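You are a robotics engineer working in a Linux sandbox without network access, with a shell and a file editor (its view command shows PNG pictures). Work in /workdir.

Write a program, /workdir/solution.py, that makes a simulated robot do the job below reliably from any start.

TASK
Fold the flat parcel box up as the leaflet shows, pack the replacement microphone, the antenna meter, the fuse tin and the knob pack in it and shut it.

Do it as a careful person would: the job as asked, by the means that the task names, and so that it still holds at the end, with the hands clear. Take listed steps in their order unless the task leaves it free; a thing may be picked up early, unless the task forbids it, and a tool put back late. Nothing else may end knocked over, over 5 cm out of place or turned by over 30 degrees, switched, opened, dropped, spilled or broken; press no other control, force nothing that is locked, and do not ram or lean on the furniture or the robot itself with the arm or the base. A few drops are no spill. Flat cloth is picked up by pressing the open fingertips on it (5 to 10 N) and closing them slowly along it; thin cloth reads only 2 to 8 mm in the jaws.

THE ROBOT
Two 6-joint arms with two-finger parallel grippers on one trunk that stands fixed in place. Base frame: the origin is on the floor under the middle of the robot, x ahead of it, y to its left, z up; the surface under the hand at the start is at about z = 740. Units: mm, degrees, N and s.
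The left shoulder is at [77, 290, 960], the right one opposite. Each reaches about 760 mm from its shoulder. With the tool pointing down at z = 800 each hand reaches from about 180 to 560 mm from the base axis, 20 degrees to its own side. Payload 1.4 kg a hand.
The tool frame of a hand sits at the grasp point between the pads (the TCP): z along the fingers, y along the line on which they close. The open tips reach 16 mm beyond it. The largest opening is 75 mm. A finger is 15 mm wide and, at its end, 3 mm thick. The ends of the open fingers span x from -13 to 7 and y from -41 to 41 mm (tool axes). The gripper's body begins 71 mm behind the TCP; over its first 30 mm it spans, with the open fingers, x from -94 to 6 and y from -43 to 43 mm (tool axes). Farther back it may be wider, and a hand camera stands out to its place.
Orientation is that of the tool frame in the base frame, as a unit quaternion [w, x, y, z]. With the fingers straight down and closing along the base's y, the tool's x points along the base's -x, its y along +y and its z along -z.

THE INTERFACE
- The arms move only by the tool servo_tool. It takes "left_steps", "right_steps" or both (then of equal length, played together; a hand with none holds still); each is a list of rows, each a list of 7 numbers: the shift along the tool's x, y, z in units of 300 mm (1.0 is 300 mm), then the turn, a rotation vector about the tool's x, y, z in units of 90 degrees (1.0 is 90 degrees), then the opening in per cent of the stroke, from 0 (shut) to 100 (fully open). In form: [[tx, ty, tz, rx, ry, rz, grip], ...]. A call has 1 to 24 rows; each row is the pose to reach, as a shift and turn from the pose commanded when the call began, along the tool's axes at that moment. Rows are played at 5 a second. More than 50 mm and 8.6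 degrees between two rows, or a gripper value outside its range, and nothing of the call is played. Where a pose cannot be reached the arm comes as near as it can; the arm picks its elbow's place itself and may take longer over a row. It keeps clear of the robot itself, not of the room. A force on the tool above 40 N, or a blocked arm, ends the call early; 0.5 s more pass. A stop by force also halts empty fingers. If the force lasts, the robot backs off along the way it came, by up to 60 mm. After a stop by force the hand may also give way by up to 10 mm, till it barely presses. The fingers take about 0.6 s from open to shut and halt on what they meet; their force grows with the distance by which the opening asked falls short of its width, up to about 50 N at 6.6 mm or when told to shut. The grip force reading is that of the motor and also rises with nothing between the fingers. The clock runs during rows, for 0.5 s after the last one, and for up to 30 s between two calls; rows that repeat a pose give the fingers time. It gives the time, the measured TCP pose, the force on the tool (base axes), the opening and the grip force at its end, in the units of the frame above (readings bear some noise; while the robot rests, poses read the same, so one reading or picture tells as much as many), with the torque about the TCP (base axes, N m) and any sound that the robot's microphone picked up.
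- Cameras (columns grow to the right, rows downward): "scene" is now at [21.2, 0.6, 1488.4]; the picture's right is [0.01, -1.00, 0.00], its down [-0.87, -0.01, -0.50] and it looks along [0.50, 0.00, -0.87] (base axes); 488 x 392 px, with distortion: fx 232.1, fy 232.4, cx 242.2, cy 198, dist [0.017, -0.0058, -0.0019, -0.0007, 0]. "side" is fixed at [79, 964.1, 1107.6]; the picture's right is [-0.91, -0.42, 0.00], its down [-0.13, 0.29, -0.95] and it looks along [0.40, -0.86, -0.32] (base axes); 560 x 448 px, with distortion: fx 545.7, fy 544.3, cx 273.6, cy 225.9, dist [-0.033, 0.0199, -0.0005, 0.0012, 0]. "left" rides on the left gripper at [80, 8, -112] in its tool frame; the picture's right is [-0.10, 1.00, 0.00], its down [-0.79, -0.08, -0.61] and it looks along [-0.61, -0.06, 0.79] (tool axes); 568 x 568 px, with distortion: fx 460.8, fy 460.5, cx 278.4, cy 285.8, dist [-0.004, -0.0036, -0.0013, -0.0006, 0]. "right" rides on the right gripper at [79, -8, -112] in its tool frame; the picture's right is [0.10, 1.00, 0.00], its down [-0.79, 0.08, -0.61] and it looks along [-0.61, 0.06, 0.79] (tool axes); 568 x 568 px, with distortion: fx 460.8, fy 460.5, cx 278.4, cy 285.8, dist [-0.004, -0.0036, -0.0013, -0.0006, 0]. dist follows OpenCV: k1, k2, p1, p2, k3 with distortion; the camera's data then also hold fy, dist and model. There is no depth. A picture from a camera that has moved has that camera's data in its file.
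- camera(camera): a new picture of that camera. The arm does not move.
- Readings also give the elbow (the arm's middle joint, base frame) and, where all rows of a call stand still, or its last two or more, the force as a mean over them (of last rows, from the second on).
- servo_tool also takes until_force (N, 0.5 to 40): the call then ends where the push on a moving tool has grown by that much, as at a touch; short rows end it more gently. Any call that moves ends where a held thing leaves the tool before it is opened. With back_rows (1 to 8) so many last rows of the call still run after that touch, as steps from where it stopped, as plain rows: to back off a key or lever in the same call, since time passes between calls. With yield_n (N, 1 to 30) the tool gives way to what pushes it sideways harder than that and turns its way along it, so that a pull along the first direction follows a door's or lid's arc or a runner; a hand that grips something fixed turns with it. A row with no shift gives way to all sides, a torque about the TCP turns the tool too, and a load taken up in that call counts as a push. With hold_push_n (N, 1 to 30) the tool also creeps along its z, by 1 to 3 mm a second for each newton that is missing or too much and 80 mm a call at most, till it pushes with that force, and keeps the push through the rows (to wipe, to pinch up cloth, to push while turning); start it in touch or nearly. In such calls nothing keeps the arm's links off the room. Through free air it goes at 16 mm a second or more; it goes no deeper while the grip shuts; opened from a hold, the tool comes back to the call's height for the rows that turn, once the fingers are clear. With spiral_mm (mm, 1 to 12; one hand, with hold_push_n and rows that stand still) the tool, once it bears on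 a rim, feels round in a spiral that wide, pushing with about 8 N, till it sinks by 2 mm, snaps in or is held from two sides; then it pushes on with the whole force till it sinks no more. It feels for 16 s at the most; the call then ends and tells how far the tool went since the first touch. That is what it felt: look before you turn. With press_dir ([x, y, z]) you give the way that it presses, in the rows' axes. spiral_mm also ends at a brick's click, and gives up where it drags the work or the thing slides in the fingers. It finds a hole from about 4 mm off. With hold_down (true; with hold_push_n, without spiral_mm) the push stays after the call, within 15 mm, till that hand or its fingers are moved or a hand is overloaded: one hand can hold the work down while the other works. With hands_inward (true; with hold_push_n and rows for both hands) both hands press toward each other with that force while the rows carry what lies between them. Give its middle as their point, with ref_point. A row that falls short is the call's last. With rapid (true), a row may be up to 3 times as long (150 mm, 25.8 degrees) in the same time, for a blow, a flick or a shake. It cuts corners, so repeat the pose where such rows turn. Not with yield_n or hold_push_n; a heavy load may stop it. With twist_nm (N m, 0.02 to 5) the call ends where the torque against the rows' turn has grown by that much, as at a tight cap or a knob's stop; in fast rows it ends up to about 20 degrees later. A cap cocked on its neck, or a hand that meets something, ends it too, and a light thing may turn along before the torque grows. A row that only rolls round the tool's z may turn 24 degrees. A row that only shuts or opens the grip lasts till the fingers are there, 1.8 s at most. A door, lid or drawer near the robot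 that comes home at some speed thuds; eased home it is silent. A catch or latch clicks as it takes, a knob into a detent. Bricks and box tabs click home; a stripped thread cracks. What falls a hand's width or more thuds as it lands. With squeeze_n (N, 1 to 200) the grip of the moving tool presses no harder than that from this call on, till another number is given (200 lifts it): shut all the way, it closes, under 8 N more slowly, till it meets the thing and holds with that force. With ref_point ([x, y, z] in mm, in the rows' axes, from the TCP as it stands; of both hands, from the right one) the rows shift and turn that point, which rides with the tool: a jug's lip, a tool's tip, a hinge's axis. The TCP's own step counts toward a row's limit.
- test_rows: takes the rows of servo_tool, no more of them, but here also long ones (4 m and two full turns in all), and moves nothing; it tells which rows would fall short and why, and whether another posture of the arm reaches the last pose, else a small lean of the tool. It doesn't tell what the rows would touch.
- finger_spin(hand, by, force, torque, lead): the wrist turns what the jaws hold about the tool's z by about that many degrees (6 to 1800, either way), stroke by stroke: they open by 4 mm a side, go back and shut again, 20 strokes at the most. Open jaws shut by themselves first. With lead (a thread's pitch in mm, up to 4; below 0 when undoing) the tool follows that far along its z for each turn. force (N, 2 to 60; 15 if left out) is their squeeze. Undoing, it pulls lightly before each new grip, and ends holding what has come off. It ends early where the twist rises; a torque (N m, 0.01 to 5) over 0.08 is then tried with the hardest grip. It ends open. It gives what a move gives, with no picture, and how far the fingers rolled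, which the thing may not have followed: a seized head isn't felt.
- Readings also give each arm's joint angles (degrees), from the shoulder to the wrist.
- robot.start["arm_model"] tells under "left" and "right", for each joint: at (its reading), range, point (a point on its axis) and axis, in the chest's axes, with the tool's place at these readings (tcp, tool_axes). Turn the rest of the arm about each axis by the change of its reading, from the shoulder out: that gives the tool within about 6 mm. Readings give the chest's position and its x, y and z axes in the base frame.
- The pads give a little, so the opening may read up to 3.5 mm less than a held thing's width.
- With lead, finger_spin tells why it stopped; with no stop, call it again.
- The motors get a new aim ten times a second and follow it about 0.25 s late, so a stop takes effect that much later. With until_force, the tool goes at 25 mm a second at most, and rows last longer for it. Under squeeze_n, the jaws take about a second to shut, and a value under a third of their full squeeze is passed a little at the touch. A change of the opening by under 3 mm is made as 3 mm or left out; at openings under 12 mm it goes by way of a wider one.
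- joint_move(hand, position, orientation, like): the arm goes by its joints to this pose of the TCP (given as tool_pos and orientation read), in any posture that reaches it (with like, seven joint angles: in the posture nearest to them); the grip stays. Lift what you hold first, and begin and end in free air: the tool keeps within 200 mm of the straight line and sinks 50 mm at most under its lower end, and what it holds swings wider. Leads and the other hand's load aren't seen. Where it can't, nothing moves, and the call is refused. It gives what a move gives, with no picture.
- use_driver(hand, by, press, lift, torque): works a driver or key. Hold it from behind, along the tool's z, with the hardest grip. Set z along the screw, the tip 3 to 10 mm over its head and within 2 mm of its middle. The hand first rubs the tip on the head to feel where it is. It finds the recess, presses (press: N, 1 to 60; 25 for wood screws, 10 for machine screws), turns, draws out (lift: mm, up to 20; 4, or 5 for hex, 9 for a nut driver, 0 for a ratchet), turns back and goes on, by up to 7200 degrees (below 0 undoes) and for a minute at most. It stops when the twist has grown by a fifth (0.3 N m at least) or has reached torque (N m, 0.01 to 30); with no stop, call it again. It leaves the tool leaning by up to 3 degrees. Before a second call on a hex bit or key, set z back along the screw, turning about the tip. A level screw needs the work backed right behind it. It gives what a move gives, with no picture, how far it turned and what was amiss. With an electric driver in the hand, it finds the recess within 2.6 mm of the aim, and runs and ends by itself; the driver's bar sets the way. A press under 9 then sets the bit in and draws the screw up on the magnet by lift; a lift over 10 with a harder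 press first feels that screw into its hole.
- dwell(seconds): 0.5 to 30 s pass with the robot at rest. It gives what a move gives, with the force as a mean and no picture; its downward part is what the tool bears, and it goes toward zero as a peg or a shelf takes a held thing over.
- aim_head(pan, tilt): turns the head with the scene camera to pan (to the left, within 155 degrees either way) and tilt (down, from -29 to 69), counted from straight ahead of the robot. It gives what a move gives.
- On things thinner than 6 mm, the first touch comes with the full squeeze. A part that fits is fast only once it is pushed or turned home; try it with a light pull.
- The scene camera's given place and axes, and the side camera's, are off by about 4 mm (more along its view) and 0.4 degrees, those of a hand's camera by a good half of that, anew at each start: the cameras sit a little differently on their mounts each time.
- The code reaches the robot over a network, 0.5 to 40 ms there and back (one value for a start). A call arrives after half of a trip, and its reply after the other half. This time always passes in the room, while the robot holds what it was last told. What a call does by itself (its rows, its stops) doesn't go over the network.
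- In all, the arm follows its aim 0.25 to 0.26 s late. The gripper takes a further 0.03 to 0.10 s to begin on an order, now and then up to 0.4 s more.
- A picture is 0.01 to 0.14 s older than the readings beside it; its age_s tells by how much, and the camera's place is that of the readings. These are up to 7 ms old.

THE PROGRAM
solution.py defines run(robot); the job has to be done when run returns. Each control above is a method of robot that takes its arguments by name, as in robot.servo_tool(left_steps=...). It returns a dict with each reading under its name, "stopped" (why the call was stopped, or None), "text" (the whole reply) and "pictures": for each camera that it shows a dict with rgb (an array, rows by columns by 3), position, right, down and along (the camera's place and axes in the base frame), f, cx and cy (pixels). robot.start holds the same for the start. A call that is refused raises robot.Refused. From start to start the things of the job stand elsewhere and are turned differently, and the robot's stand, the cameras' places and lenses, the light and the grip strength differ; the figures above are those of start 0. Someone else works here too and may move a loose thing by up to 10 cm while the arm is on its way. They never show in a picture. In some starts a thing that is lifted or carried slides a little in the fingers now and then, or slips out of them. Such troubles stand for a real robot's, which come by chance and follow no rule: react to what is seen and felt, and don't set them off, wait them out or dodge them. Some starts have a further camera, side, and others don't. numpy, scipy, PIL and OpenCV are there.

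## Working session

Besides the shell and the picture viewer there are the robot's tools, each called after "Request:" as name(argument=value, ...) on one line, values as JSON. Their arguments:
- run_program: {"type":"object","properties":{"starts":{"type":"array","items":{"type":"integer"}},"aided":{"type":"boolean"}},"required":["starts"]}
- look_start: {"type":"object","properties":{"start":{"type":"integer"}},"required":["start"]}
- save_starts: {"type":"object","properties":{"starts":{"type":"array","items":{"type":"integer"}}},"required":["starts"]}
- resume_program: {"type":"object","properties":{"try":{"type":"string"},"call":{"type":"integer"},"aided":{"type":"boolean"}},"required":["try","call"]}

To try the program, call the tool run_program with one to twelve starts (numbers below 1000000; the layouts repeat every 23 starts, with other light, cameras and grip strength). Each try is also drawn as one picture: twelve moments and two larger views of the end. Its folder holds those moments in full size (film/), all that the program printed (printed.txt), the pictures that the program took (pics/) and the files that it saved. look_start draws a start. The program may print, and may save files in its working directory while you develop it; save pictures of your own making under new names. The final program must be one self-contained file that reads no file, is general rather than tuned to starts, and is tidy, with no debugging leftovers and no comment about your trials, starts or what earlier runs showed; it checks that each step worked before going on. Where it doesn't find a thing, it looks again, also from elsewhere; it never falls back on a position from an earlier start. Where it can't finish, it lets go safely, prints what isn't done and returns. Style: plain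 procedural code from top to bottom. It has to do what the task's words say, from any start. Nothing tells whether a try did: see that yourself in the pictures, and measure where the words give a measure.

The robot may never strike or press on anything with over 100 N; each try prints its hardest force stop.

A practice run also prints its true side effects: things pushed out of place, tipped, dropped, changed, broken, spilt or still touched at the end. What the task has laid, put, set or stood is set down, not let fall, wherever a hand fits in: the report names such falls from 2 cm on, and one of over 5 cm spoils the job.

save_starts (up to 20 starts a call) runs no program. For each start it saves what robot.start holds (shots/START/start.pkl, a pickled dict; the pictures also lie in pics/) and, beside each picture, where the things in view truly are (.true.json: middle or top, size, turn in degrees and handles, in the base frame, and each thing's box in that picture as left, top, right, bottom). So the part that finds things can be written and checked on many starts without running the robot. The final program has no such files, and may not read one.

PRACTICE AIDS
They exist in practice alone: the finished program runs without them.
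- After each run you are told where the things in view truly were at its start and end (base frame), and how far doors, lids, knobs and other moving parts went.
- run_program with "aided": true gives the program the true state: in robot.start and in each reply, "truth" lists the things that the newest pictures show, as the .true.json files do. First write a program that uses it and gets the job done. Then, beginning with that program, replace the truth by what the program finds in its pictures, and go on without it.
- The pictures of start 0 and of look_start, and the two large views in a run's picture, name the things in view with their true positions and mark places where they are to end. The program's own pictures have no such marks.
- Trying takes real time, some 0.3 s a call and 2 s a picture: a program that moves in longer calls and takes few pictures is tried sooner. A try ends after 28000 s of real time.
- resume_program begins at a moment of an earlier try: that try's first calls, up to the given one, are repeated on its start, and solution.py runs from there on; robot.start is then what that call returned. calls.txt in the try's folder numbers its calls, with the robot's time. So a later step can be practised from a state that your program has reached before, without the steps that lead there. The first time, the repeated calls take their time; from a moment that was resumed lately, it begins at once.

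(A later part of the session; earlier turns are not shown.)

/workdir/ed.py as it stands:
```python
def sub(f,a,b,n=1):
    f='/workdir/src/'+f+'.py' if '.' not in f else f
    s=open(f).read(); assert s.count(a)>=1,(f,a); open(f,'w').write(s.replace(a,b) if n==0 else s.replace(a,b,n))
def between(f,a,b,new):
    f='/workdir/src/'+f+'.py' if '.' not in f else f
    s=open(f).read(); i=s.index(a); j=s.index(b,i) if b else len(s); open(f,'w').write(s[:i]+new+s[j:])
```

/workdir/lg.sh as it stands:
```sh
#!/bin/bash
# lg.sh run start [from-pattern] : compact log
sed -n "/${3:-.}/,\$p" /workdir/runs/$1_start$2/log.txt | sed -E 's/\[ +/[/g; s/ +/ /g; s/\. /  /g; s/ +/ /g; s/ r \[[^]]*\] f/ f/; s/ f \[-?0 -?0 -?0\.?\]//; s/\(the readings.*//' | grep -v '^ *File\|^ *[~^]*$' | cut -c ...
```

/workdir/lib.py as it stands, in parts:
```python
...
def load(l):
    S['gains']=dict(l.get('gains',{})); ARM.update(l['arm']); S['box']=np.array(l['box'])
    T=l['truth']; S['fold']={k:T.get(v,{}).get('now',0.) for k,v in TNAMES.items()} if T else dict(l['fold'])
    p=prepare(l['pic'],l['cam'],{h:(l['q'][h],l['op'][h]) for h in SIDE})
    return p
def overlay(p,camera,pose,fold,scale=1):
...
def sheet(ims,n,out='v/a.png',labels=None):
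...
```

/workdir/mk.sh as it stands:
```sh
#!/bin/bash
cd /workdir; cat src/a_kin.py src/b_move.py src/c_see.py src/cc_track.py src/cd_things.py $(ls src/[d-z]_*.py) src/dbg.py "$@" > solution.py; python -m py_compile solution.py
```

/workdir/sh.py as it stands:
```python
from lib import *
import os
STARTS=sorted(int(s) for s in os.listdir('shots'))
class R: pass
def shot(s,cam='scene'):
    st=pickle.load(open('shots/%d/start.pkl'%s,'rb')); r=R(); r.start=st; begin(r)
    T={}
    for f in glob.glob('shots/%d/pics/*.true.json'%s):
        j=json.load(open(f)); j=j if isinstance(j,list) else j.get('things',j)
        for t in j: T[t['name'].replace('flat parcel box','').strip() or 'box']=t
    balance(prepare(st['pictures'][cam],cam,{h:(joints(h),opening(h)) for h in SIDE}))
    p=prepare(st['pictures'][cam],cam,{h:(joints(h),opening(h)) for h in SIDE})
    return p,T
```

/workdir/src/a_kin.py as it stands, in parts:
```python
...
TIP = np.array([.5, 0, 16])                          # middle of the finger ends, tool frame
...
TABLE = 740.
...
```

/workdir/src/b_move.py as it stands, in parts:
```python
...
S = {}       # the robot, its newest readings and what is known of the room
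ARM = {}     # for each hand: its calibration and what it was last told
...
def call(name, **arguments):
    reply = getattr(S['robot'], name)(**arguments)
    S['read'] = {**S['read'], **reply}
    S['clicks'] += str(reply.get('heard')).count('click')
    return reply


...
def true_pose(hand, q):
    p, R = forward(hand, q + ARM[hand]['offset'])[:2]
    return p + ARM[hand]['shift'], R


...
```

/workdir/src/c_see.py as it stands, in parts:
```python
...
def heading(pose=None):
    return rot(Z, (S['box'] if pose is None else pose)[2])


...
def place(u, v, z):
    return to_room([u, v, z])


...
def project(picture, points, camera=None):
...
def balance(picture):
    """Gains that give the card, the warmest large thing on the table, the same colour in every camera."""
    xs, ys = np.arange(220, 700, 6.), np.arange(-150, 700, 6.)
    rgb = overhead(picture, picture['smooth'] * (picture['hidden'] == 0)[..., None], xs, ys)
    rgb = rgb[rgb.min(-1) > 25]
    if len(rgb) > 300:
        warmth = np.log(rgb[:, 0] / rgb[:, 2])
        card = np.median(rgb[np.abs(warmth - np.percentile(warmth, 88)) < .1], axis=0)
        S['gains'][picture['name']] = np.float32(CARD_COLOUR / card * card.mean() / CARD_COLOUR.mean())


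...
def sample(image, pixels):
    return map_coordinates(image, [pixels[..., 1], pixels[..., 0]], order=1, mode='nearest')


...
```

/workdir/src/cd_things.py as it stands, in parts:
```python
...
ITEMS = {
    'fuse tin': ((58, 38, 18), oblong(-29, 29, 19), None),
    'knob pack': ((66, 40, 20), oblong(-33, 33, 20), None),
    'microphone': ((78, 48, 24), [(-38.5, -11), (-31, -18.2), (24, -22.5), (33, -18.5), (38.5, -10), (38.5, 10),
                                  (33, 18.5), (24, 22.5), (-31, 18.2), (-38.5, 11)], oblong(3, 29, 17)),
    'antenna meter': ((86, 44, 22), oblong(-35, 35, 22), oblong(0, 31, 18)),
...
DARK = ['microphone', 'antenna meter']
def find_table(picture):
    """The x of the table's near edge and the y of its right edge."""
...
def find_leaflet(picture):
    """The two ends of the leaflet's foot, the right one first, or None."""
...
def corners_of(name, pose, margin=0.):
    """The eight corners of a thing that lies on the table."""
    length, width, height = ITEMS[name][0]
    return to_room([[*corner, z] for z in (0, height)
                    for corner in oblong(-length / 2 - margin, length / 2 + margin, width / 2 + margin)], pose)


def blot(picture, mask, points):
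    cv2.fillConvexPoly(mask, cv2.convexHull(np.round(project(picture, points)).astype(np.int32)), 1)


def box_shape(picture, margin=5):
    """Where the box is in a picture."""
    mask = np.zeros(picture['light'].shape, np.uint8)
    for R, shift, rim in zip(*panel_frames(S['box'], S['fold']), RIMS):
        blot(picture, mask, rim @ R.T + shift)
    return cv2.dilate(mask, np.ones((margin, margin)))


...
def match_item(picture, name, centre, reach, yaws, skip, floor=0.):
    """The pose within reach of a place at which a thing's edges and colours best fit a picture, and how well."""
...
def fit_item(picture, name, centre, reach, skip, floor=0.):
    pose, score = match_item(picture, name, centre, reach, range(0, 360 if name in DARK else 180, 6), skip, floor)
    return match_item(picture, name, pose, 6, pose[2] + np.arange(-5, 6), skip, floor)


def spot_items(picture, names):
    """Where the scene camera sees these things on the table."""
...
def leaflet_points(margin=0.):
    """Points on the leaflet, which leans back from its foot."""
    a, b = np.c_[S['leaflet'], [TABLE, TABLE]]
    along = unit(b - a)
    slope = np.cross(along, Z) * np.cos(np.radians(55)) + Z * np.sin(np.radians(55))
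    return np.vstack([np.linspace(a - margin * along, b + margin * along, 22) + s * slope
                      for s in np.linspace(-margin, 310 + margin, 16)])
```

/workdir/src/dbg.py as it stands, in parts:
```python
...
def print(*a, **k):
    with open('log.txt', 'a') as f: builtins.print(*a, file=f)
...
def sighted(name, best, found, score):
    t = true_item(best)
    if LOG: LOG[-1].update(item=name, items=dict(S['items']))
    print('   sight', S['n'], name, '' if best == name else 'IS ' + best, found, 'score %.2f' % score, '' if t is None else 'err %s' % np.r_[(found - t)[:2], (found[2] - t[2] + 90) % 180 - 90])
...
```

```bash
cd /workdir && sed -i 's/np.percentile(warmth, 88)/np.percentile(warmth, 92)/' src/c_see.py && cat > t37.py <<'EOF'
from sh import *
import builtins
TI={'microphone':'replacement microphone'}
def test(p,T,tag):
    S['table']=find_table(p); S['leaflet']=find_leaflet(p); S['items']={}
    if S['leaflet'] is None: S['leaflet']=np.array([[900,0.],[900,400]])
    tr={n:T.get(TI.get(n,n)) for n in ITEMS}
    if any(t is None or sample(cv2.dilate(p['hidden'],np.ones((15,15))),project(p,np.array([t['centre']])))[0] for t in tr.values()): return
    out=tag; skip=p['hidden']|box_shape(p)
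    for n in DARK:
        out+=' | at %s:'%n[:3]
        for m in DARK:
            pose,sc=fit_item(p,m,np.array(tr[n]['centre']),24,skip); out+=' %s %.2f (%d)'%(m[:3],sc,np.linalg.norm(pose[:2]-tr[n]['centre'][:2]))
    global print
    pr=builtins.print; builtins.print=lambda *a:None
    f=spot_items(p,list(ITEMS)); builtins.print=pr
    out+=' '+' '.join('%d'%np.linalg.norm(f[n][:2]-tr[n]['centre'][:2]) if n in f else 'MISS' for n in ITEMS)
    print(out,flush=True)
if sys.argv[1]=='a':
  for s in STARTS:
    p,T=shot(s); b=T['box']; S['box']=np.r_[b['centre'][:2],b['yaw']]; test(p,T,'%d(%d)'%(s,s%23))
else:
  for run in sorted(glob.glob('runs/04[02]_start*')):
    L=pickle.load(open(run+'/log.pkl','rb')); l=L[0]; b=l['truth']['box']; l['box']=np.r_[b['centre'][:2],b['yaw']]
    p=load(l); balance(p); l['gains']=S['gains']; p=load(l); test(p,l['truth'],run[5:])
EOF
(python t37.py a > v/a.txt & python t37.py b > v/b.txt; wait); cat v/a.txt v/b.txt
```

```text
3(3) | at mic: mic 0.67 (10) ant 0.58 (12) | at ant: mic 0.70 (8) ant 0.72 (11) 8 12 11 9
4(4) | at mic: mic 0.65 (10) ant 0.61 (10) | at ant: mic 0.64 (12) ant 0.68 (10) 11 12 10 10
5(5) | at mic: mic 0.60 (4) ant 0.54 (4) | at ant: mic 0.56 (4) ant 0.59 (4) 3 4 4 4
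8(8) | at mic: mic 0.57 (10) ant 0.56 (10) | at ant: mic 0.58 (10) ant 0.63 (8) 7 8 10 9
13(13) | at mic: mic 0.57 (8) ant 0.58 (11) | at ant: mic 0.57 (10) ant 0.59 (8) 10 11 9 9
14(14) | at mic: mic 0.72 (8) ant 0.68 (8) | at ant: mic 0.60 (8) ant 0.60 (8) 8 8 9 9
15(15) | at mic: mic 0.51 (0) ant 0.48 (2) | at ant: mic 0.57 (4) ant 0.60 (4) 3 4 1 4
17(17) | at mic: mic 0.65 (5) ant 0.58 (7) | at ant: mic 0.60 (5) ant 0.64 (6) 7 8 6 5
18(18) | at mic: mic 0.69 (2) ant 0.67 (2) | at ant: mic 0.59 (4) ant 0.57 (2) 4 1 1 1
19(19) | at mic: mic 0.61 (4) ant 0.59 (2) | at ant: mic 0.59 (4) ant 0.66 (2) 3 2 4 3
20(20) | at mic: mic 0.66 (13) ant 0.65 (12) | at ant: mic 0.58 (11) ant 0.60 (13) 14 15 13 13
21(21) | at mic: mic 0.70 (8) ant 0.62 (8) | at ant: mic 0.63 (6) ant 0.65 (6) 8 9 7 6
100(8) | at mic: mic 0.55 (10) ant 0.53 (10) | at ant: mic 0.56 (14) ant 0.60 (14) 10 10 10 13
110(18) | at mic: mic 0.72 (8) ant 0.70 (7) | at ant: mic 0.59 (8) ant 0.59 (8) 7 8 4 8
114(22) | at mic: mic 0.64 (4) ant 0.62 (4) | at ant: mic 0.62 (4) ant 0.64 (4) 4 3 5 4
116(1) | at mic: mic 0.73 (6) ant 0.68 (6) | at ant: mic 0.58 (4) ant 0.62 (4) 6 5 6 3
118(3) | at mic: mic 0.73 (4) ant 0.64 (6) | at ant: mic 0.73 (4) ant 0.77 (5) 3 4 4 5
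119(4) | at mic: mic 0.58 (2) ant 0.53 (2) | at ant: mic 0.68 (2) ant 0.71 (2) 3 1 2 1
121(6) | at mic: mic 0.56 (13) ant 0.52 (13) | at ant: mic 0.63 (14) ant 0.68 (13) 16 17 12 13
123(8) | at mic: mic 0.62 (4) ant 0.58 (4) | at ant: mic 0.61 (2) ant 0.66 (2) 3 1 3 3
124(9) | at mic: mic 0.53 (0) ant 0.47 (0) | at ant: mic 0.57 (4) ant 0.57 (2) 3 5 472 5
126(11) | at mic: mic 0.63 (7) ant 0.61 (7) | at ant: mic 0.60 (10) ant 0.60 (8) 6 6 6 8
129(14) | at mic: mic 0.70 (4) ant 0.66 (5) | at ant: mic 0.65 (8) ant 0.64 (8) 8 6 3 8
133(18) | at mic: mic 0.75 (4) ant 0.73 (7) | at ant: mic 0.60 (6) ant 0.61 (5) 7 5 4 5
135(20) | at mic: mic 0.72 (2) ant 0.68 (4) | at ant: mic 0.59 (2) ant 0.63 (2) 3 3 3 3
136(21) | at mic: mic 0.64 (8) ant 0.56 (10) | at ant: mic 0.62 (8) ant 0.63 (8) 9 9 8 7
137(22) | at mic: mic 0.67 (4) ant 0.64 (4) | at ant: mic 0.60 (6) ant 0.64 (6) 5 4 4 5
040_start11 | at mic: mic 0.61 (6) ant 0.62 (6) | at ant: mic 0.58 (6) ant 0.60 (6) 6 6 6 5
040_start13 | at mic: mic 0.57 (10) ant 0.59 (10) | at ant: mic 0.58 (11) ant 0.61 (10) 10 11 9 9
040_start14 | at mic: mic 0.68 (8) ant 0.64 (8) | at ant: mic 0.60 (8) ant 0.58 (10) 8 8 9 9
040_start7 | at mic: mic 0.63 (14) ant 0.58 (12) | at ant: mic 0.55 (12) ant 0.59 (12) 11 10 13 12
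042_start12 | at mic: mic 0.78 (4) ant 0.67 (4) | at ant: mic 0.62 (4) ant 0.65 (4) 3 3 4 4
042_start19 | at mic: mic 0.63 (4) ant 0.61 (4) | at ant: mic 0.59 (6) ant 0.62 (2) 3 3 5 3
042_start2 | at mic: mic 0.72 (10) ant 0.68 (10) | at ant: mic 0.61 (10) ant 0.67 (10) 10 11 9 11
042_start21 | at mic: mic 0.70 (6) ant 0.60 (8) | at ant: mic 0.62 (6) ant 0.64 (6) 8 7 7 6
042_start6 | at mic: mic 0.58 (8) ant 0.53 (8) | at ant: mic 0.64 (8) ant 0.69 (8) 8 8 9 8
042_start7 | at mic: mic 0.62 (12) ant 0.56 (12) | at ant: mic 0.55 (12) ant 0.58 (12) 11 10 13 12
042_start9 | at mic: mic 0.61 (4) ant 0.55 (4) | at ant: mic 0.60 (10) ant 0.60 (8) 8 8 5 7
```

```bash
cd /workdir && cat > e5.py <<'EOF'
from ed import *
between('cd_things','def spot_items(','def leaflet_points(','''def spot_items(picture, names):
    """Where the scene camera sees these things on the table."""
    near, right = S['table']
    inside = np.zeros(picture['light'].shape, np.uint8)
    blot(picture, inside, np.array([[x, y, TABLE + z] for x in (near - 8, 760) for y in (right - 8, 300) for z in (0, 20)]))
    skip = (1 - inside) | picture['hidden'] | box_shape(picture)
    blot(picture, skip, leaflet_points(15))
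    clear, found = skip.copy(), {}
    for name in set(S['items']) - set(names):
        blot(picture, skip, corners_of(name, S['items'][name], 4))
    for name in [name for name in ITEMS if name in names]:
        pose, score = fit_item(picture, name, np.array([(near + 740) / 2, right + 250]), 290, skip)
        print('   spot', name, pose, round(score, 2))
        if score > (.42 if name in DARK else .62):
            found[name] = pose
            blot(picture, skip, corners_of(name, pose, 4))
    if set(DARK) <= set(found):
        fits = {(name, at): fit_item(picture, name, found[at], 12, clear) for name in DARK for at in DARK}
        order = max(DARK, DARK[::-1], key=lambda order: sum(fits[pair][1] for pair in zip(DARK, order)))
        found.update({name: fits[name, at][0] for name, at in zip(DARK, order)})
    return found


''')
between('d_survey',"    S['items'].update({name: pose for name, pose in before","    call('aim_head', pan=S['pan'], tilt=62)\n    return set","""    same = lambda a, b: a in before and b in S['items'] and np.linalg.norm((S['items'][b] - before[a])[:2]) < 22
    if set(DARK) <= set(names) & set(S['items']) and (same(*DARK) or same(*DARK[::-1])):
        S['items'].update(zip(DARK, [S['items'][name] for name in DARK[::-1]]))
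    S['items'].update({name: before[name] for name in names if same(name, name)})
""")
EOF
python e5.py; cat > e6.py <<'EOF'
from ed import *
between('t37.py',"    for n in DARK:\n        out+=' | at","    global print","")
sub('t37.py',"    print(out,flush=True)","""    S['items']=f; sc=[]; builtins.print=lambda *a:sc.append(a[-1])
    ITEMS['x']=ITEMS['microphone']; DARK.append('x'); 
    for n in f: blot(p,p['hidden'],corners_of(n,f[n],4))
    S['items']={}; spot_items(p,['x']); del ITEMS['x']; DARK.pop(); spot_items(p,['antenna meter']); S['items']={}; spot_items(p,['knob pack']); builtins.print=pr
    print(out,'false',*sc,end='; ',flush=True)""")
EOF
python e6.py; (python t37.py a > v/a.txt & python t37.py b > v/b.txt; wait); cat v/a.txt v/b.txt
```

```text
3(3) 8 12 11 9 false 0.25 0.24 0.27; 4(4) 11 12 10 10 false 0.5 0.52 0.4; 5(5) 3 4 4 4 false 0.46 0.44 0.44; 8(8) 7 8 10 9 false 0.27 0.26 0.32; 13(13) 10 11 9 9 false 0.33 0.35 0.19; 14(14) 8 8 9 9 false 0.24 0.22 0.21; 15(15) 3 4 1 4 false 0.24 0.23 0.27; 17(17) 7 8 6 5 false 0.25 0.29 0.32; 18(18) 4 1 172 173 false 0.28 0.27 0.2; 19(19) 3 2 4 3 false 0.36 0.36 0.32; 20(20) 14 15 13 13 false 0.38 0.35 0.38; 21(21) 8 9 7 6 false 0.45 0.41 0.37; 100(8) 10 10 10 13 false 0.25 0.23 0.3; 110(18) 7 8 4 8 false 0.29 0.29 0.23; 114(22) 4 3 5 4 false 0.42 0.39 0.34; 116(1) 6 5 6 3 false 0.44 0.39 0.36; 118(3) 3 4 4 5 false 0.29 0.3 0.32; 119(4) 3 1 2 1 false 0.5 0.5 0.4; 121(6) 16 17 12 13 false 0.25 0.25 0.21; 123(8) 3 1 3 3 false 0.43 0.4 0.38; 124(9) 3 5 148 319 false 0.53 0.47 0.34; 126(11) 6 6 6 8 false 0.32 0.31 0.31; 129(14) 8 6 3 8 false 0.28 0.27 0.17; 133(18) 7 5 4 5 false 0.29 0.29 0.24; 135(20) 3 3 3 3 false 0.39 0.38 0.38; 136(21) 9 9 8 7 false 0.43 0.4 0.35; 137(22) 5 4 4 5 false 0.24 0.22 0.33; 040_start11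 6 6 6 5 false 0.31 0.3 0.31; 040_start13 10 11 9 9 false 0.32 0.33 0.2; 040_start14 8 8 9 9 false 0.24 0.23 0.21; 040_start7 11 10 13 12 false 0.23 0.24 0.25; 042_start12 3 3 4 4 false 0.3 0.29 0.32; 042_start19 3 3 5 3 false 0.26 0.26 0.18; 042_start2 10 11 9 11 false 0.24 0.23 0.21; 042_start21 8 7 7 6 false 0.3 0.3 0.3; 042_start6 8 8 9 8 false 0.23 0.23 0.27; 042_start7 11 10 13 12 false 0.22 0.23 0.24; 042_start9 8 8 5 7 false 0.25 0.26 0.29; 
```

```bash
cd /workdir && sed -i 's/^    if LOG: LOG\[-1\].update(item=name/    if LOG: LOG[-1].update(item=name/' src/dbg.py && ./mk.sh
```

```text
(no output)
```

Request:
resume_program(try="048_start9", call=656, aided=true)

```text
start 9: the program ran to its end; ended at 1407 s after 283 calls; force stops 0; side effects: none; picture: runs/052_start9/film.png
truly, at the start (base frame, mm): flat parcel box middle [395.0, 96.0, 741.0], turned 1.0 degrees; replacement microphone middle [210.0, -207.0, 752.0], turned -85.0 degrees; flat parcel box inside top [395.0, 98.0, 743.0], turned 1.0 degrees; antenna meter middle [361.0, -182.0, 751.0], turned -97.0 degrees; fuse tin middle [390.0, -312.0, 749.0], turned -36.0 degrees; knob pack middle [468.0, -173.0, 750.0], turned 159.0 degrees; flat parcel box left front ear middle [270.0, -12.0, 741.0], turned to -0.0 degrees (shut 90.0, open 0.0); flat parcel box left side middle [268.0, 93.0, 741.0], turned to 0.0 degrees (shut 90.0, open 0.0); flat parcel box front wall middle [398.0, -14.0, 741.0], turned to -0.0 degrees (shut 90.0, open 0.0); flat parcel box wall top middle [398.0, -48.0, 741.0], turned to -0.0 degrees (shut 90.0, open 0.0); flat parcel box left back ear middle [265.0, 198.0, 741.0], turned to 0.0 degrees (shut 90.0, open 0.0); flat parcel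 box inner wall middle [399.0, -81.0, 741.0], turned to -0.0 degrees (shut 90.0, open 0.0); flat parcel box back wall middle [392.0, 206.0, 741.0], turned to -0.0 degrees (shut 90.0, open 0.0); flat parcel box right front ear middle [524.0, -6.0, 741.0], turned to -0.0 degrees (shut 90.0, open 0.0); flat parcel box right side middle [522.0, 99.0, 741.0], turned to -0.0 degrees (shut 90.0, open 0.0); flat parcel box left lid wing middle [275.0, 311.0, 741.0], turned to 0.0 degrees (shut 90.0, open 0.0)
truly, at the end (base frame, mm): flat parcel box left lid wing middle [303.0, 63.0, 778.0], turned to 88.3 degrees (shut 90.0, open 0.0); flat parcel box lid middle [395.0, 75.0, 802.0], turned to 92.7 degrees (shut 90.0, open 0.0); flat parcel box left side middle [300.0, 59.0, 772.0], turned to 89.4 degrees (shut 90.0, open 0.0)
truly, parts that move: flat parcel box left front ear turns from 90 (shut) to 0 (open) degrees: -0 at the start, -0 to 89.6 on the way, 89.6 at the end; flat parcel box left side turns from 90 (shut) to 0 (open) degrees: 0 at the start, 0 to 89.4 on the way, 89.4 at the end; flat parcel box front wall turns from 90 (shut) to 0 (open) degrees: -0 at the start, -0 to 89.6 on the way, 89.6 at the end; flat parcel box wall top turns from 90 (shut) to 0 (open) degrees: -0 at the start, -0 to 81.3 on the way, 81.3 at the end; flat parcel box left back ear turns from 90 (shut) to 0 (open) degrees: 0 at the start, 0 to 90 on the way, 89.5 at the end; flat parcel box inner wall turns from 90 (shut) to 0 (open) degrees: -0 at the start, -0 to 98 on the way, 98 at the end; flat parcel box back wall turns from 90 (shut) to 0 (open) degrees: -0 at the start, -0 to 90.4 on the way, 87.9 at the end; flat parcel box right front ear turns from 90 (shut) to 0 (open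) degrees: -0 at the start, -0 to -0 on the way, -0 at the end
DONE t 1407.3 calls 939
```

```bash
cd /workdir; W=210 ./lg.sh 050 9 | tail -n +22
```

```text
sed: can't read /workdir/runs/050_start9/log.txt: No such file or directory
```

```bash
cd /workdir && W=210 ./lg.sh 052 9 | tail -n +23
```

```text
 sight 723 knob pack [437.1 51.2 8 ] score 1.18 err [-2.9 1.2 1 ]
 look 723 right moved [0.4 0.3 0.2] share 0.82 n 105 err [-4.5 0.2 0.5]
 sight 726 microphone IS antenna meter [352.6 -184.1 355 ] score 0.79 err [-8.4 -2.1 2 ]
 spot microphone [351.6 -181.1 354 ] 0.59
 spot antenna meter [205.6 -205.1 1 ] 0.52
 sight 734 antenna meter [353.6 -184.1 353 ] score 0.79 err [-7.4 -2.1 0 ]
[738] around antenna meter (180, 20, 0) r [-62.6 -246.4 6.8] e [0.4 0.8 2.2] op 68.0 0.0 box [396, 68, 741] 5 0 
[739] took r [-61 -246.3 7 ] e [2 0.9 2.4] op 43.6 25.3 box [396, 68, 741] 5 0 
 NOTE 741 stopped in row 5 (right hand): the held thing left the tool; the commanded pose is now the measured one []
 sight 748 antenna meter [346.6 -184.1 353 ] score 0.70 err [-8.4 -1.1 1 ]
 look 748 right moved [-2.8 -1.6 -0.1] share 1.00 n 22 err [-7.5 -1.4 0.5]
 look 748 right moved [-6 -3.3 -0.4] share 1.00 n 22 err [-10.6 -3 0.2]
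 sight 751 antenna meter [343.6 -185.1 353 ] score 0.80 err [-11.4 -2.1 1 ]
[754] around antenna meter (180, 20, 0) r [-73.9 -245.8 4.8] e [-0.9 1.3 0.2] op 67.0 0.2 box [396, 68, 741] 5 0 
[755] took r [-72.4 -246.6 5.2] e [0.5 0.6 0.6] op 43.9 25.3 box [396, 68, 741] 5 0 
[761] over r [37.3 30.6 89.8] e [0.9 0.6 0.1] op 43.9 24.8 box [396, 68, 741] 5 0 
 in hand [0 0 0.] 0.55
 look 762 right moved [-0.2 0.3 -0.3] share 0.89 n 93 err [-4.7 0.4 0.3]
[770] down r [39.7 32.3 19.1] e [3.3 2.3 13.4] op 43.6 24.6 box [396, 68, 741] 5 0 
 sight 781 antenna meter [437 105.8 4 ] score 0.61 err [2 1.8 -1 ]
 look 781 right moved [0.6 -0.5 0.3] share 0.90 n 131 err [-4.1 -0.1 0.6]
 sight 786 antenna meter [440 106.8 5 ] score 0.57 err [5 2.8 0 ]
[793] around antenna meter (180, 24, 0) r [53.9 34.7 11.2] e [0.8 1.1 3.5] op 54.8 0.1 box [396, 68, 741] 5 0 
[794] took r [53.9 33.9 9.8] e [0.9 0.2 2.1] op 43.6 25.2 box [396, 68, 741] 5 0 
[802] over r [37.9 29.8 90.6] e [0.9 -0.2 1 ] op 43.6 25.1 box [396, 68, 741] 5 0 
 in hand [-0 0 -0.] 0.32
 look 803 right moved [-0.7 -0.1 -0.4] share 0.91 n 96 err [-4.7 -0.2 0.3]
[811] down r [39.5 34.3 17.8] e [2.6 4.3 12.2] op 43.6 24.9 box [396, 68, 741] 5 0 
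 sight 819 antenna meter [431 107.2 6 ] score 0.53 err [9 2.2 1 ]
 look 819 right moved [0.6 0.6 0.3] share 0.93 n 137 err [-4.1 0.4 0.6]
 sight 822 microphone [199.6 -208.1 3 ] score 0.86 err [-10.4 -1.1 -2 ]
[825] around microphone (180, -20, 0) r [-225 -256.5 7.4] e [-0.4 -1.5 0 ] op 71.6 0.1 box [396, 68, 741] 5 0 
[826] took r [-225.3 -255.3 6.6] e [-0.7 -0.3 -0.7] op 46.9 20.7 box [396, 68, 741] 5 0 
[832] over r [-24.4 -312.1 52.2] e [-0.4 -0.5 -0.1] op 46.9 21.0 box [396, 68, 741] 5 0 
 in hand [2 -3 -2.] 0.62
[839] down r [-22.1 -308.7 7.2] e [3.7 -0.3 1.9] op 46.9 20.9 box [396, 68, 741] 5 0 
 sight 848 microphone [408 -241 -1.] score 0.85 err [-8 -2 -3.]
 sight 851 microphone [409 -242 3.] score 0.88 err [-7 -3 1.]
[857] around microphone (180, 8, 0) r [-13 -310.6 8.4] e [3.1 -0.2 2.7] op 71.9 0.0 box [396, 68, 741] 5 0 
[858] took r [-12.9 -310.3 7.8] e [3.2 0.2 2.1] op 47.2 21.8 box [396, 68, 741] 5 0 
[862] over r [-44.6 -22.5 91.1] e [-1.2 0.5 0.4] op 46.5 23.8 box [396, 68, 741] 5 0 
 in hand [-6 -2 2.] 0.67
 look 863 right moved [0.8 0.4 -0.5] share 0.92 n 123 err [-3.3 0.8 0.1]
[868] down r [-32.9 -16.7 14.2] e [4.3 4.8 7.4] op 46.5 23.3 box [396, 68, 741] 5 0 
 sight 876 microphone [361.8 48 4 ] score 0.85 err [-3.2 1 -1 ]
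 look 876 right moved [-0.9 0.7 0.1] share 0.93 n 146 err [-4.2 1.6 0.2]
MARK shut_lid call 876 t 1326.9
 look 879 right moved [-2.6 -0.9 0.1] share 0.94 n 125 err [-6.8 0.7 0.3]
[884] stop r [-2.8 -83.8 48.4] e [-2.8 -1.3 -1.6] op 0.0 38.2 box [396, 68, 741] 5 0 
[895] raise l [1.1 67.4 84.1] e [1.1 1.3 -0.4] f [0.6 -2.6 -1.7] op 0.0 9.6 BW=86 LBE=89 L=43 RBE=89 box [396, 68, 741] 5 0 
[901] lid l [-0.3 0.9 114.9] e [-0.3 0.6 -1.1] f [0.3 -2.2 -0.8] op 0.0 9.4 BW=90 L=57 box [396, 68, 741] 5 0 
 look 904 right moved [-0.5 -1.2 0.2] share 0.85 n 83 err [-7.3 -0.4 0.5] lid 58/57 u1.6 s1.0 flap 64/58 u5.3 s1.0
[912] flap r [0.1 -69.1 73.4] e [0.1 -2.9 -4.8] f [-0.6 2.1 2.1] op 0.0 37.6 LF=100 box [396, 68, 741] 5 0 
[920] in l [0.1 -11.9 92.3] e [0.1 -0.5 0 ] f [1.2 -4.4 -3.1] op 0.0 9.8 L=74 box [396, 68, 741] 5 0 ROOM 34
 look 922 right moved [1.8 -1 -0.3] share 0.68 n 71 err [-5.7 -1.4 0.3] lid 89/74 u2.1 s0.7 flap 74/99 u1.7 s1.0
[923] down l [-0.9 -22 84.1] e [-0.9 -3.1 0.6] f [1.2 -3.8 -2.8] op 0.0 10.5 L=81 LF=96 box [396, 68, 741] 5 0 
[924] down l [-0.6 -23.2 76 ] e [-0.6 -2.9 1.1] f [1.2 -3.3 -2.7] op 0.0 10.1 BW=89 L=86 LF=92 box [396, 68, 741] 5 0 
[925] down l [-0.3 -22.9 70.7] e [-0.3 -2.1 1 ] f [1.2 -3 -2.6] op 0.0 9.5 L=90 LF=89 box [396, 68, 741] 5 0 
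[926] down l [-0 -23.6 67.5] e [-0 -2.6 1.3] f [1.2 -2.6 -2.5] op 0.0 9.7 BW=88 L=92 LF=87 box [396, 68, 741] 5 0 
[927] down l [0.4 -23.6 67.6] e [0.4 -2.6 1.4] f [1.1 -2.2 -2.4] op 0.0 10.1 box [396, 68, 741] 5 0 
 look 932 left moved [-0.6 -2.1 -0 ] share 0.99 n 101 err [-6.3 -3.6 0.2] lid 89/93 u1.1 s1.0
[932] shut l [5.6 -20.2 110.1] e [3.2 1.9 1.5] op 0.0 9.6 box [396, 68, 741] 5 0 
DONE BW=87 FW=89? IW=98? LBE=89 LFE=89? LLW=88 LS=89 L=92 LF=87? RBE=89 RFE=89? RLW=88? RS=89? WT=81? box [396, 68, 741] 5 0
```

View /workdir/runs/052_start9/film.png

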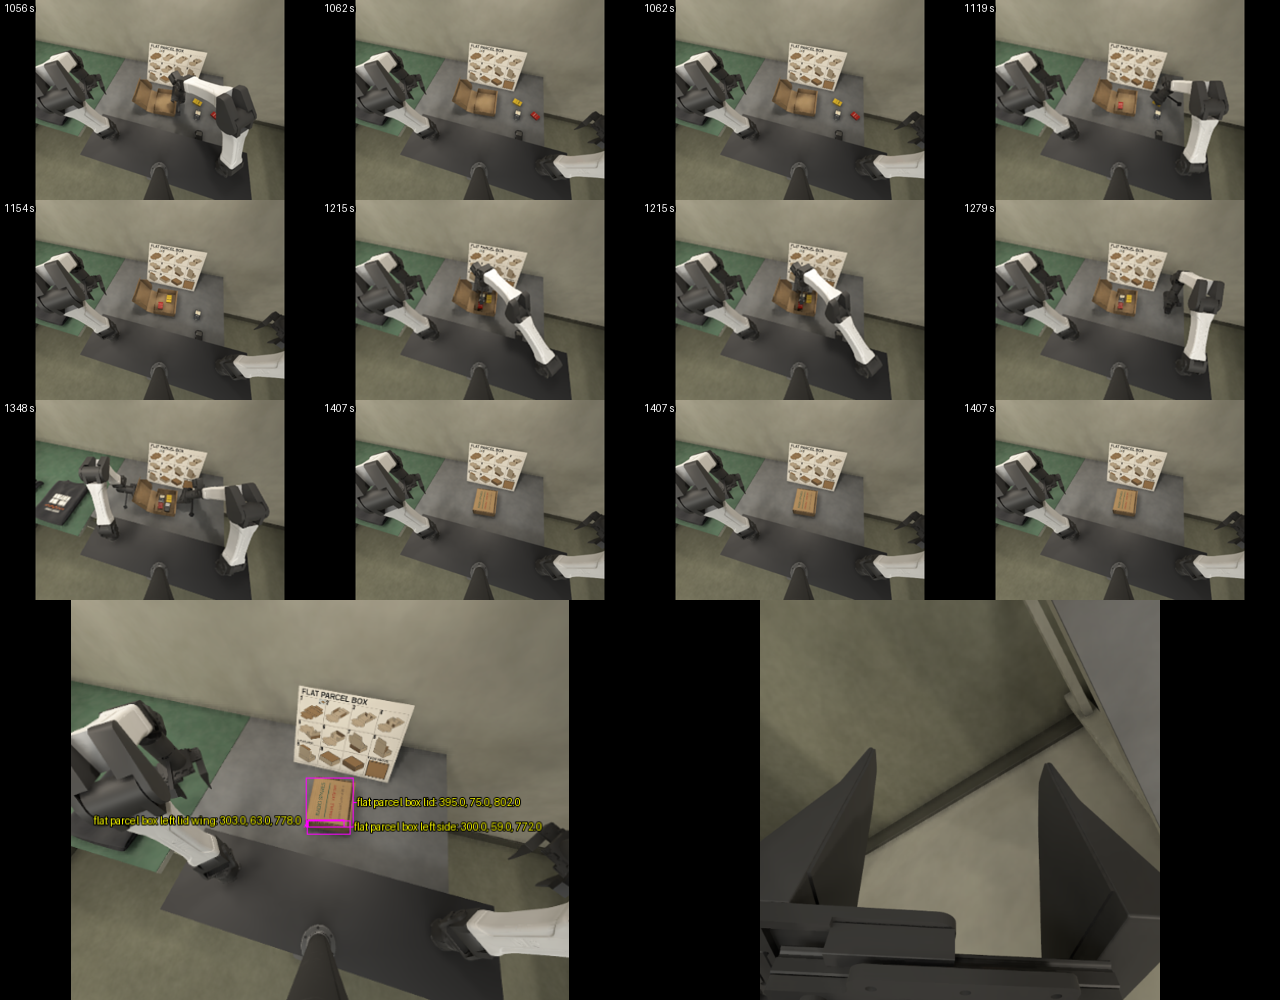

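```bash
cd /workdir && cat > pv.py <<'EOF'
from lib import *
run=sys.argv[1]; ns=[int(a) for a in sys.argv[2].split(',')]; ov=len(sys.argv)>3
L=pickle.load(open('runs/%s/log.pkl'%run,'rb')); ims=[];lab=[]
for l in L:
    if l['n'] in ns:
        p=load(l); im=overlay(p,p['camera'],S['box'],l['fold']) if ov else p['rgb']
        if l['cam']=='scene':
            c=project(p,place(0,0,0)).astype(int); im=im[max(0,c[1]-75):c[1]+75,max(0,c[0]-75):c[0]+75]
        ims.append(cv2.resize(im,(450,450),interpolation=cv2.INTER_CUBIC)); lab.append('%d %s'%(l['n'],l['cam']))
print([(l['n'],l['cam'][0]) for l in L if min(ns)-20<l['n']<max(ns)+20])
sheet(ims,3,labels=lab)
EOF
python pv.py 052_start9 762,781,803,819,863,876
```

```text
[(748, 'r'), (751, 'r'), (762, 'r'), (781, 'r'), (786, 'r'), (803, 'r'), (819, 'r'), (822, 'r'), (833, 'r'), (848, 'r'), (851, 'r'), (863, 'r'), (876, 'r'), (879, 'r')]
```

View /workdir/v/a.png

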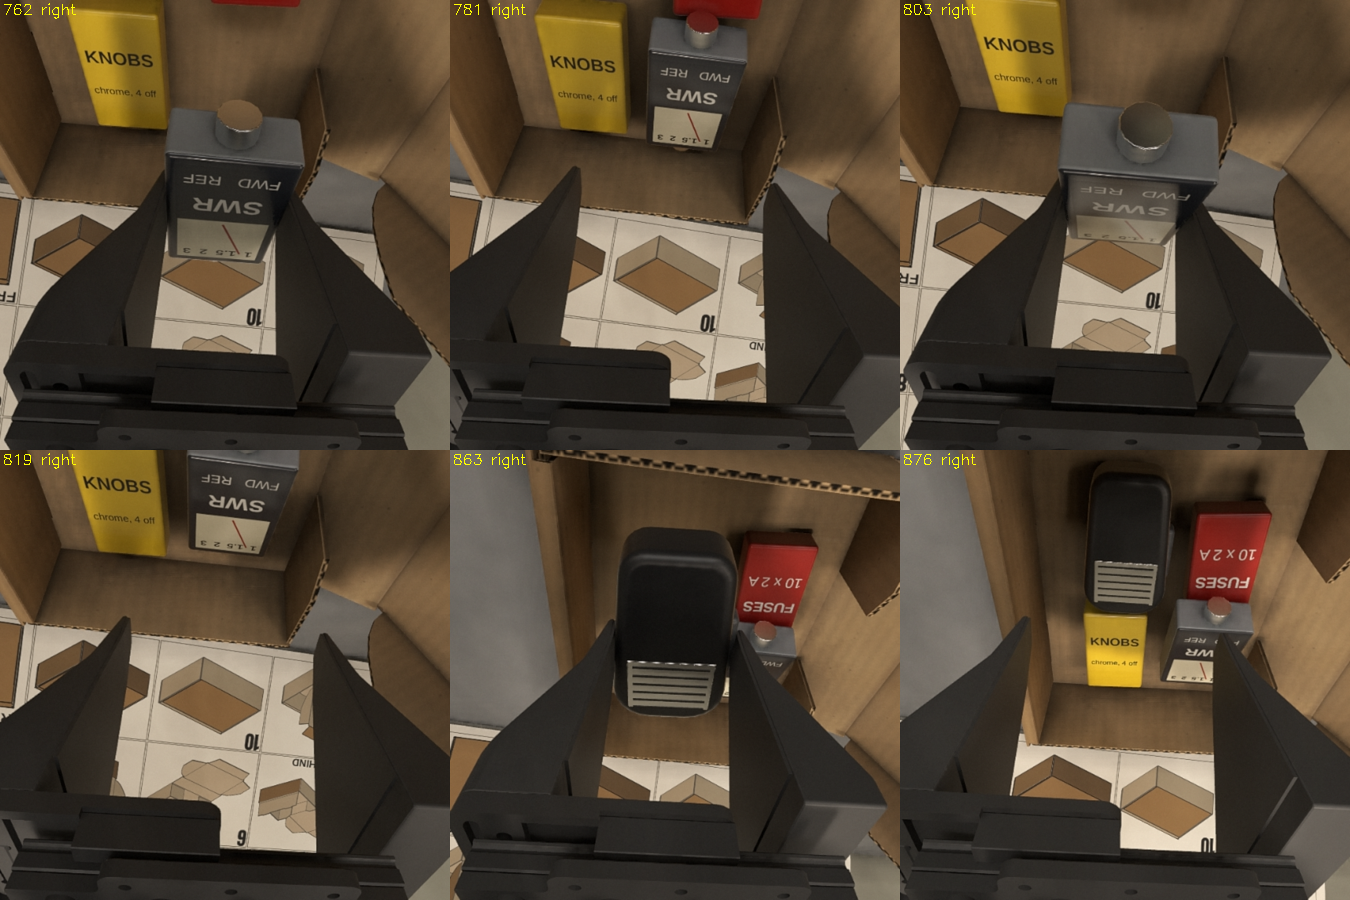

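```bash
cd /workdir && cat > t38.py <<'EOF'
from lib import *
L=pickle.load(open('runs/%s/log.pkl'%sys.argv[1],'rb'))
for l in L:
    if l['cam']!='right' or not int(sys.argv[2])<=l['n']<=int(sys.argv[3]): continue
    ARM.update(l['arm']); T=l['truth']; b=T['box']; S['box']=np.r_[b['centre'][:2],b['yaw']]
    p,R=true_pose('right',l['q']['right']); out='%d tip %s'%(l['n'],((p+R@TIP-place(0,0,0))@heading()).round())
    for k in ('antenna meter','replacement microphone','fuse tin','knob pack'):
        if k in T:
            t=T[k]; out+=' %s %s y%d t%d'%(k[:3],((t['centre']-place(0,0,0))@heading()).round(),t['yaw']+90-b['yaw'],t['tilt'])
    print(out.replace('.','').replace('  ',' '))
print(T['antenna meter'],T['replacement microphone'],T.get('inside'))
EOF
python t38.py 052_start9 730 880
```

```text
734 tip [ -87 -243  65] ant [ -57 -246  11] y-12 t0 rep [-209 -258  12] y0 t0 fus [-28 37 12] y4 t0 kno [ 42 -22 13] y182 t0
748 tip [ -84 -243 134] ant [ -63 -246  11] y-13 t0 rep [-209 -258  12] y0 t0 fus [-28 37 12] y4 t0 kno [ 42 -22 13] y182 t0
751 tip [ -92 -243  65] ant [ -63 -246  11] y-13 t0 rep [-209 -258  12] y0 t0 fus [-28 37 12] y4 t0 kno [ 42 -22 13] y182 t0
762 tip [32 32 90] ant [38 31 95] y0 t0 rep [-209 -258  12] y0 t0 fus [-28 37 12] y4 t0 kno [ 42 -22 13] y182 t0
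781 tip [30 29 92] ant [42 32 20] y0 t11 rep [-209 -258  12] y0 t0 fus [-27 36 12] y4 t0 kno [ 42 -22 13] y182 t0
786 tip [44 34 89] ant [42 32 20] y0 t11 rep [-209 -258  12] y0 t0 fus [-27 36 12] y4 t0 kno [ 42 -22 13] y182 t0
803 tip [33 31 91] ant [ 26 31 101] y0 t11 rep [-209 -258  12] y0 t0 fus [-27 36 12] y4 t0 kno [ 42 -22 13] y182 t0
819 tip [ 33 35 100] ant [29 35 24] y0 t18 rep [-209 -258  12] y0 t0 fus [-27 36 12] y5 t0 kno [ 42 -22 13] y182 t0
822 tip [-197 -257  67] ant [29 35 24] y0 t18 rep [-209 -258  12] y0 t0 fus [-27 36 12] y5 t0 kno [ 42 -22 13] y182 t0
833 tip [ -24 -312  52] ant [29 35 24] y0 t18 rep [ -10 -312  59] y-3 t0 fus [-27 36 12] y5 t0 kno [ 42 -22 13] y182 t0
848 tip [ -5 -310  80] ant [29 35 24] y0 t18 rep [ -7 -308  12] y-3 t0 fus [-27 36 12] y5 t0 kno [ 42 -22 13] y182 t0
851 tip [ -25 -309  70] ant [29 35 24] y0 t18 rep [ -7 -308  12] y-3 t0 fus [-27 36 12] y5 t0 kno [ 42 -22 13] y182 t0
863 tip [-48 -22 91] ant [29 35 24] y0 t18 rep [-46 -23 92] y3 t2 fus [-27 36 12] y5 t0 kno [ 42 -22 13] y182 t0
876 tip [-36 -17 94] ant [29 35 24] y0 t18 rep [-33 -18 15] y0 t0 fus [-27 36 12] y5 t0 kno [ 42 -22 13] y182 t0
879 tip [ -12 -117  79] ant [29 35 24] y0 t18 rep [-33 -18 15] y0 t0 fus [-27 36 12] y5 t0 kno [ 42 -22 13] y182 t0
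{'name': 'antenna meter', 'centre': [422.0, 105.0, 764.0], 'size': [44.0, 86.0, 22.0], 'yaw': -85.0, 'tilt': 18, 'foot_top_z': [741.0, 788.0], 'at': 1331.6} {'name': 'replacement microphone', 'centre': [365.0, 47.0, 755.0], 'size': [48.0, 78.0, 24.0], 'yaw': -85.0, 'tilt': 0, 'foot_top_z': [743.0, 767.0], 'at': 1331.6} {'name': 'flat parcel box inside', 'top': [396.0, 70.0, 743.0], 'size': [166.0, 121.0], 'yaw': 5.0, 'at': 1331.6}
```

```bash
cd /workdir && W=210 ./lg.sh 052 9 | head -23 | tail -17; python t38.py 052_start9 600 730 | head -8 | cut -c1-200; python pv.py 052_start9 663,676,677,678,692,693,694 | cut -c1-200
```

```text
 sight 664 fuse tin [381.6 -314.1 52 ] score 1.06 err [-8.4 -2.1 -2 ]
[667] around fuse tin (180, 8, 0) r [-45.9 -379.4 2.5] e [-0.5 -0.7 -0.2] op 62.7 0.0 BW=24 FW=89 IW=98 LBE=87 LFE=89? LLW=88 LS=89 L=32 LF=58 RBE=87? RFE=89? RLW=88 RS=89? WT=81 box [396, 68, 741] 5 0 
[668] took r [-45.7 -379.3 1.7] e [-0.4 -0.7 -1.1] op 37.6 21.3 box [396, 68, 741] 5 0 
[674] over r [-46.3 33.1 86.9] e [1.1 1.1 -0.8] op 37.3 21.3 box [396, 68, 741] 5 0 
 in hand [-14 -3 -2.] 0.65
 look 675 right moved [-0.6 2.9 0.7] share 0.88 n 143 err [-3.4 0.9 0.3]
[683] down r [-32.4 35.4 6.2] e [0.7 1.9 2.4] op 37.3 21.3 box [396, 68, 741] 5 0 
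 sight 693 fuse tin [360.5 102.2 10 ] score 1.03 err [-4.5 0.2 1 ]
 look 693 right moved [-1.1 0.3 0 ] share 0.86 n 139 err [-4.5 1.2 0.3]
 sight 696 knob pack [459.6 -176.1 70 ] score 1.11 err [-8.4 -3.1 1 ]
[699] around knob pack (180, 16, 0) r [41.6 -251.7 2.7] e [-2.1 -0.6 -0.9] op 65.3 0.1 box [396, 68, 741] 5 0 
[700] took r [43 -251.4 2.1] e [-0.7 -0.3 -1.5] op 39.6 22.1 box [396, 68, 741] 5 0 
[706] over r [41.7 -25.1 89.1] e [-0.1 -0.1 0.5] op 39.6 21.7 box [396, 68, 741] 5 0 
 in hand [4 -1 -2.] 0.6
 look 707 right moved [-0.4 -1.3 0 ] share 0.93 n 112 err [-5 -0.1 0.3]
[714] down r [38.9 -21.6 8.2] e [1 2 3.6] op 39.6 21.5 box [396, 68, 741] 5 0 
 sight 723 knob pack [437.1 51.2 8 ] score 1.18 err [-2.9 1.2 1 ]
664 tip [ -51 -383  65] ant [ -57 -246  11] y-12 t0 rep [-209 -258  12] y0 t0 fus [ -39 -378  9] y49 t0 kno [ 51 -246  10] y244 t0
675 tip [-49 31 87] ant [ -57 -246  11] y-12 t0 rep [-209 -258  12] y0 t0 fus [-43 31 92] y1 t0 kno [ 51 -246  10] y244 t0
693 tip [-37 36 87] ant [ -57 -246  11] y-12 t0 rep [-209 -258  12] y0 t0 fus [-28 37 12] y4 t0 kno [ 51 -246  10] y244 t0
696 tip [ 34 -260  65] ant [ -57 -246  11] y-12 t0 rep [-209 -258  12] y0 t0 fus [-28 37 12] y4 t0 kno [ 51 -246  10] y244 t0
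707 tip [ 37 -23 89] ant [ -57 -246  11] y-12 t0 rep [-209 -258  12] y0 t0 fus [-28 37 12] y4 t0 kno [ 45 -23 96] y180 t0
723 tip [ 34 -20 91] ant [ -57 -246  11] y-12 t0 rep [-209 -258  12] y0 t0 fus [-28 37 12] y4 t0 kno [ 42 -22 13] y182 t0
726 tip [ -77 -243  70] ant [ -57 -246  11] y-12 t0 rep [-209 -258  12] y0 t0 fus [-28 37 12] y4 t0 kno [ 42 -22 13] y182 t0
{'name': 'antenna meter', 'centre': [361.0, -182.0, 751.0], 'size': [44.0, 86.0, 22.0], 'yaw': -97.0, 'tilt': 0, 'foot_top_z': [740.0, 762.0], 'at': 1149.7} {'name': 'replacement microphone', 'centre'
[(659, 's'), (664, 'r'), (675, 'r'), (693, 'r'), (696, 'r'), (707, 'r')]
```

View /workdir/v/a.png

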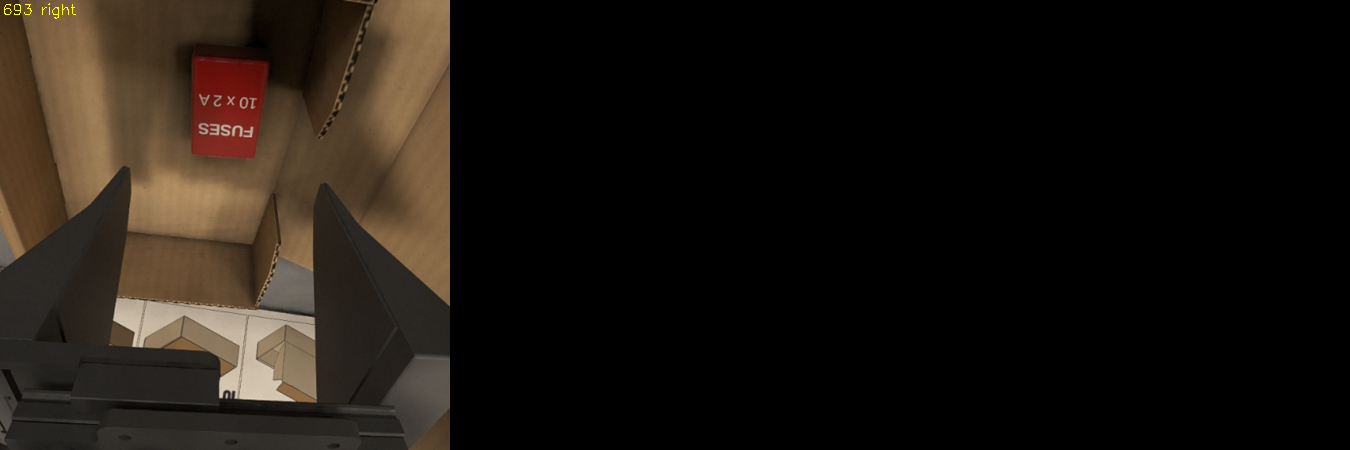

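```bash
cd /workdir && cat > t39.py <<'EOF'
from lib import *
ims=[];lab=[]
TI={'microphone':'replacement microphone'}
for run,n,name in (('052_start9',675,'fuse tin'),('052_start9',707,'knob pack'),('052_start9',762,'antenna meter'),('052_start9',863,'microphone'),('052_start9',833,'microphone'),('049_start9',676,'fuse tin')):
    l=[l for l in pickle.load(open('runs/%s/log.pkl'%run,'rb')) if l['n']==n][0]; p=load(l); t=l['truth'][TI.get(name,name)]
    b=l['truth']['box']; d=S['box'][:2]-b['centre'][:2]
    pose=np.r_[t['centre'][:2]+d,t['yaw']+90]; fl=t['centre'][2]-TABLE-ITEMS[name][0][2]/2
    im=p['rgb'].copy(); c=project(p,corners_of(name,pose)+fl*Z).astype(np.int32)
    cv2.polylines(im,[c[4:]],True,(0,255,0),1); cv2.polylines(im,[c[:4]],True,(0,255,255),1)
    cv2.drawContours(im,cv2.findContours(p['hidden'],cv2.RETR_LIST,cv2.CHAIN_APPROX_NONE)[0],-1,(0,120,255),1)
    for dz in (-4,0,4):
        f,sc=max((match_item(p,name,pose,22,pose[2]+fl_+np.arange(-20,21,2),p['hidden'],fl+dz) for fl_ in (0,180)),key=lambda f:f[1]); print(n,name,dz,(f-pose).round(),round(sc,2),end=' | ')
    print()
    ims.append(im[60:440,90:490]); lab.append(str(n))
sheet(ims,3,labels=lab)
EOF
python t39.py
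```

```text
675 fuse tin -4 [-7.  0. -2.] 0.72 | 675 fuse tin 0 [-15.   1.   2.] 0.69 | 675 fuse tin 4 [-19.   3. 186.] 0.62 | 
707 knob pack -4 [ 5. -3.  2.] 0.65 | 707 knob pack 0 [ 1. -3.  0.] 0.61 | 707 knob pack 4 [-2. -4. -2.] 0.56 | 
762 antenna meter -4 [7. 1. 2.] 0.66 | 762 antenna meter 0 [ 1.  1. -2.] 0.6 | 762 antenna meter 4 [-6. -1.  0.] 0.42 | 
863 microphone -4 [6. 0. 2.] 0.6 | 863 microphone 0 [ 2. -1.  0.] 0.74 | 863 microphone 4 [-2. -2.  0.] 0.69 | 
833 microphone -4 [-5. -4. -2.] 0.61 | 833 microphone 0 [-3. -4. -2.] 0.63 | 833 microphone 4 [-4. -3.  2.] 0.57 | 
676 fuse tin -4 [2. 2. 0.] 0.81 | 676 fuse tin 0 [ 0.  0. -4.] 0.73 | 676 fuse tin 4 [-2.  1.  0.] 0.72 | 
```

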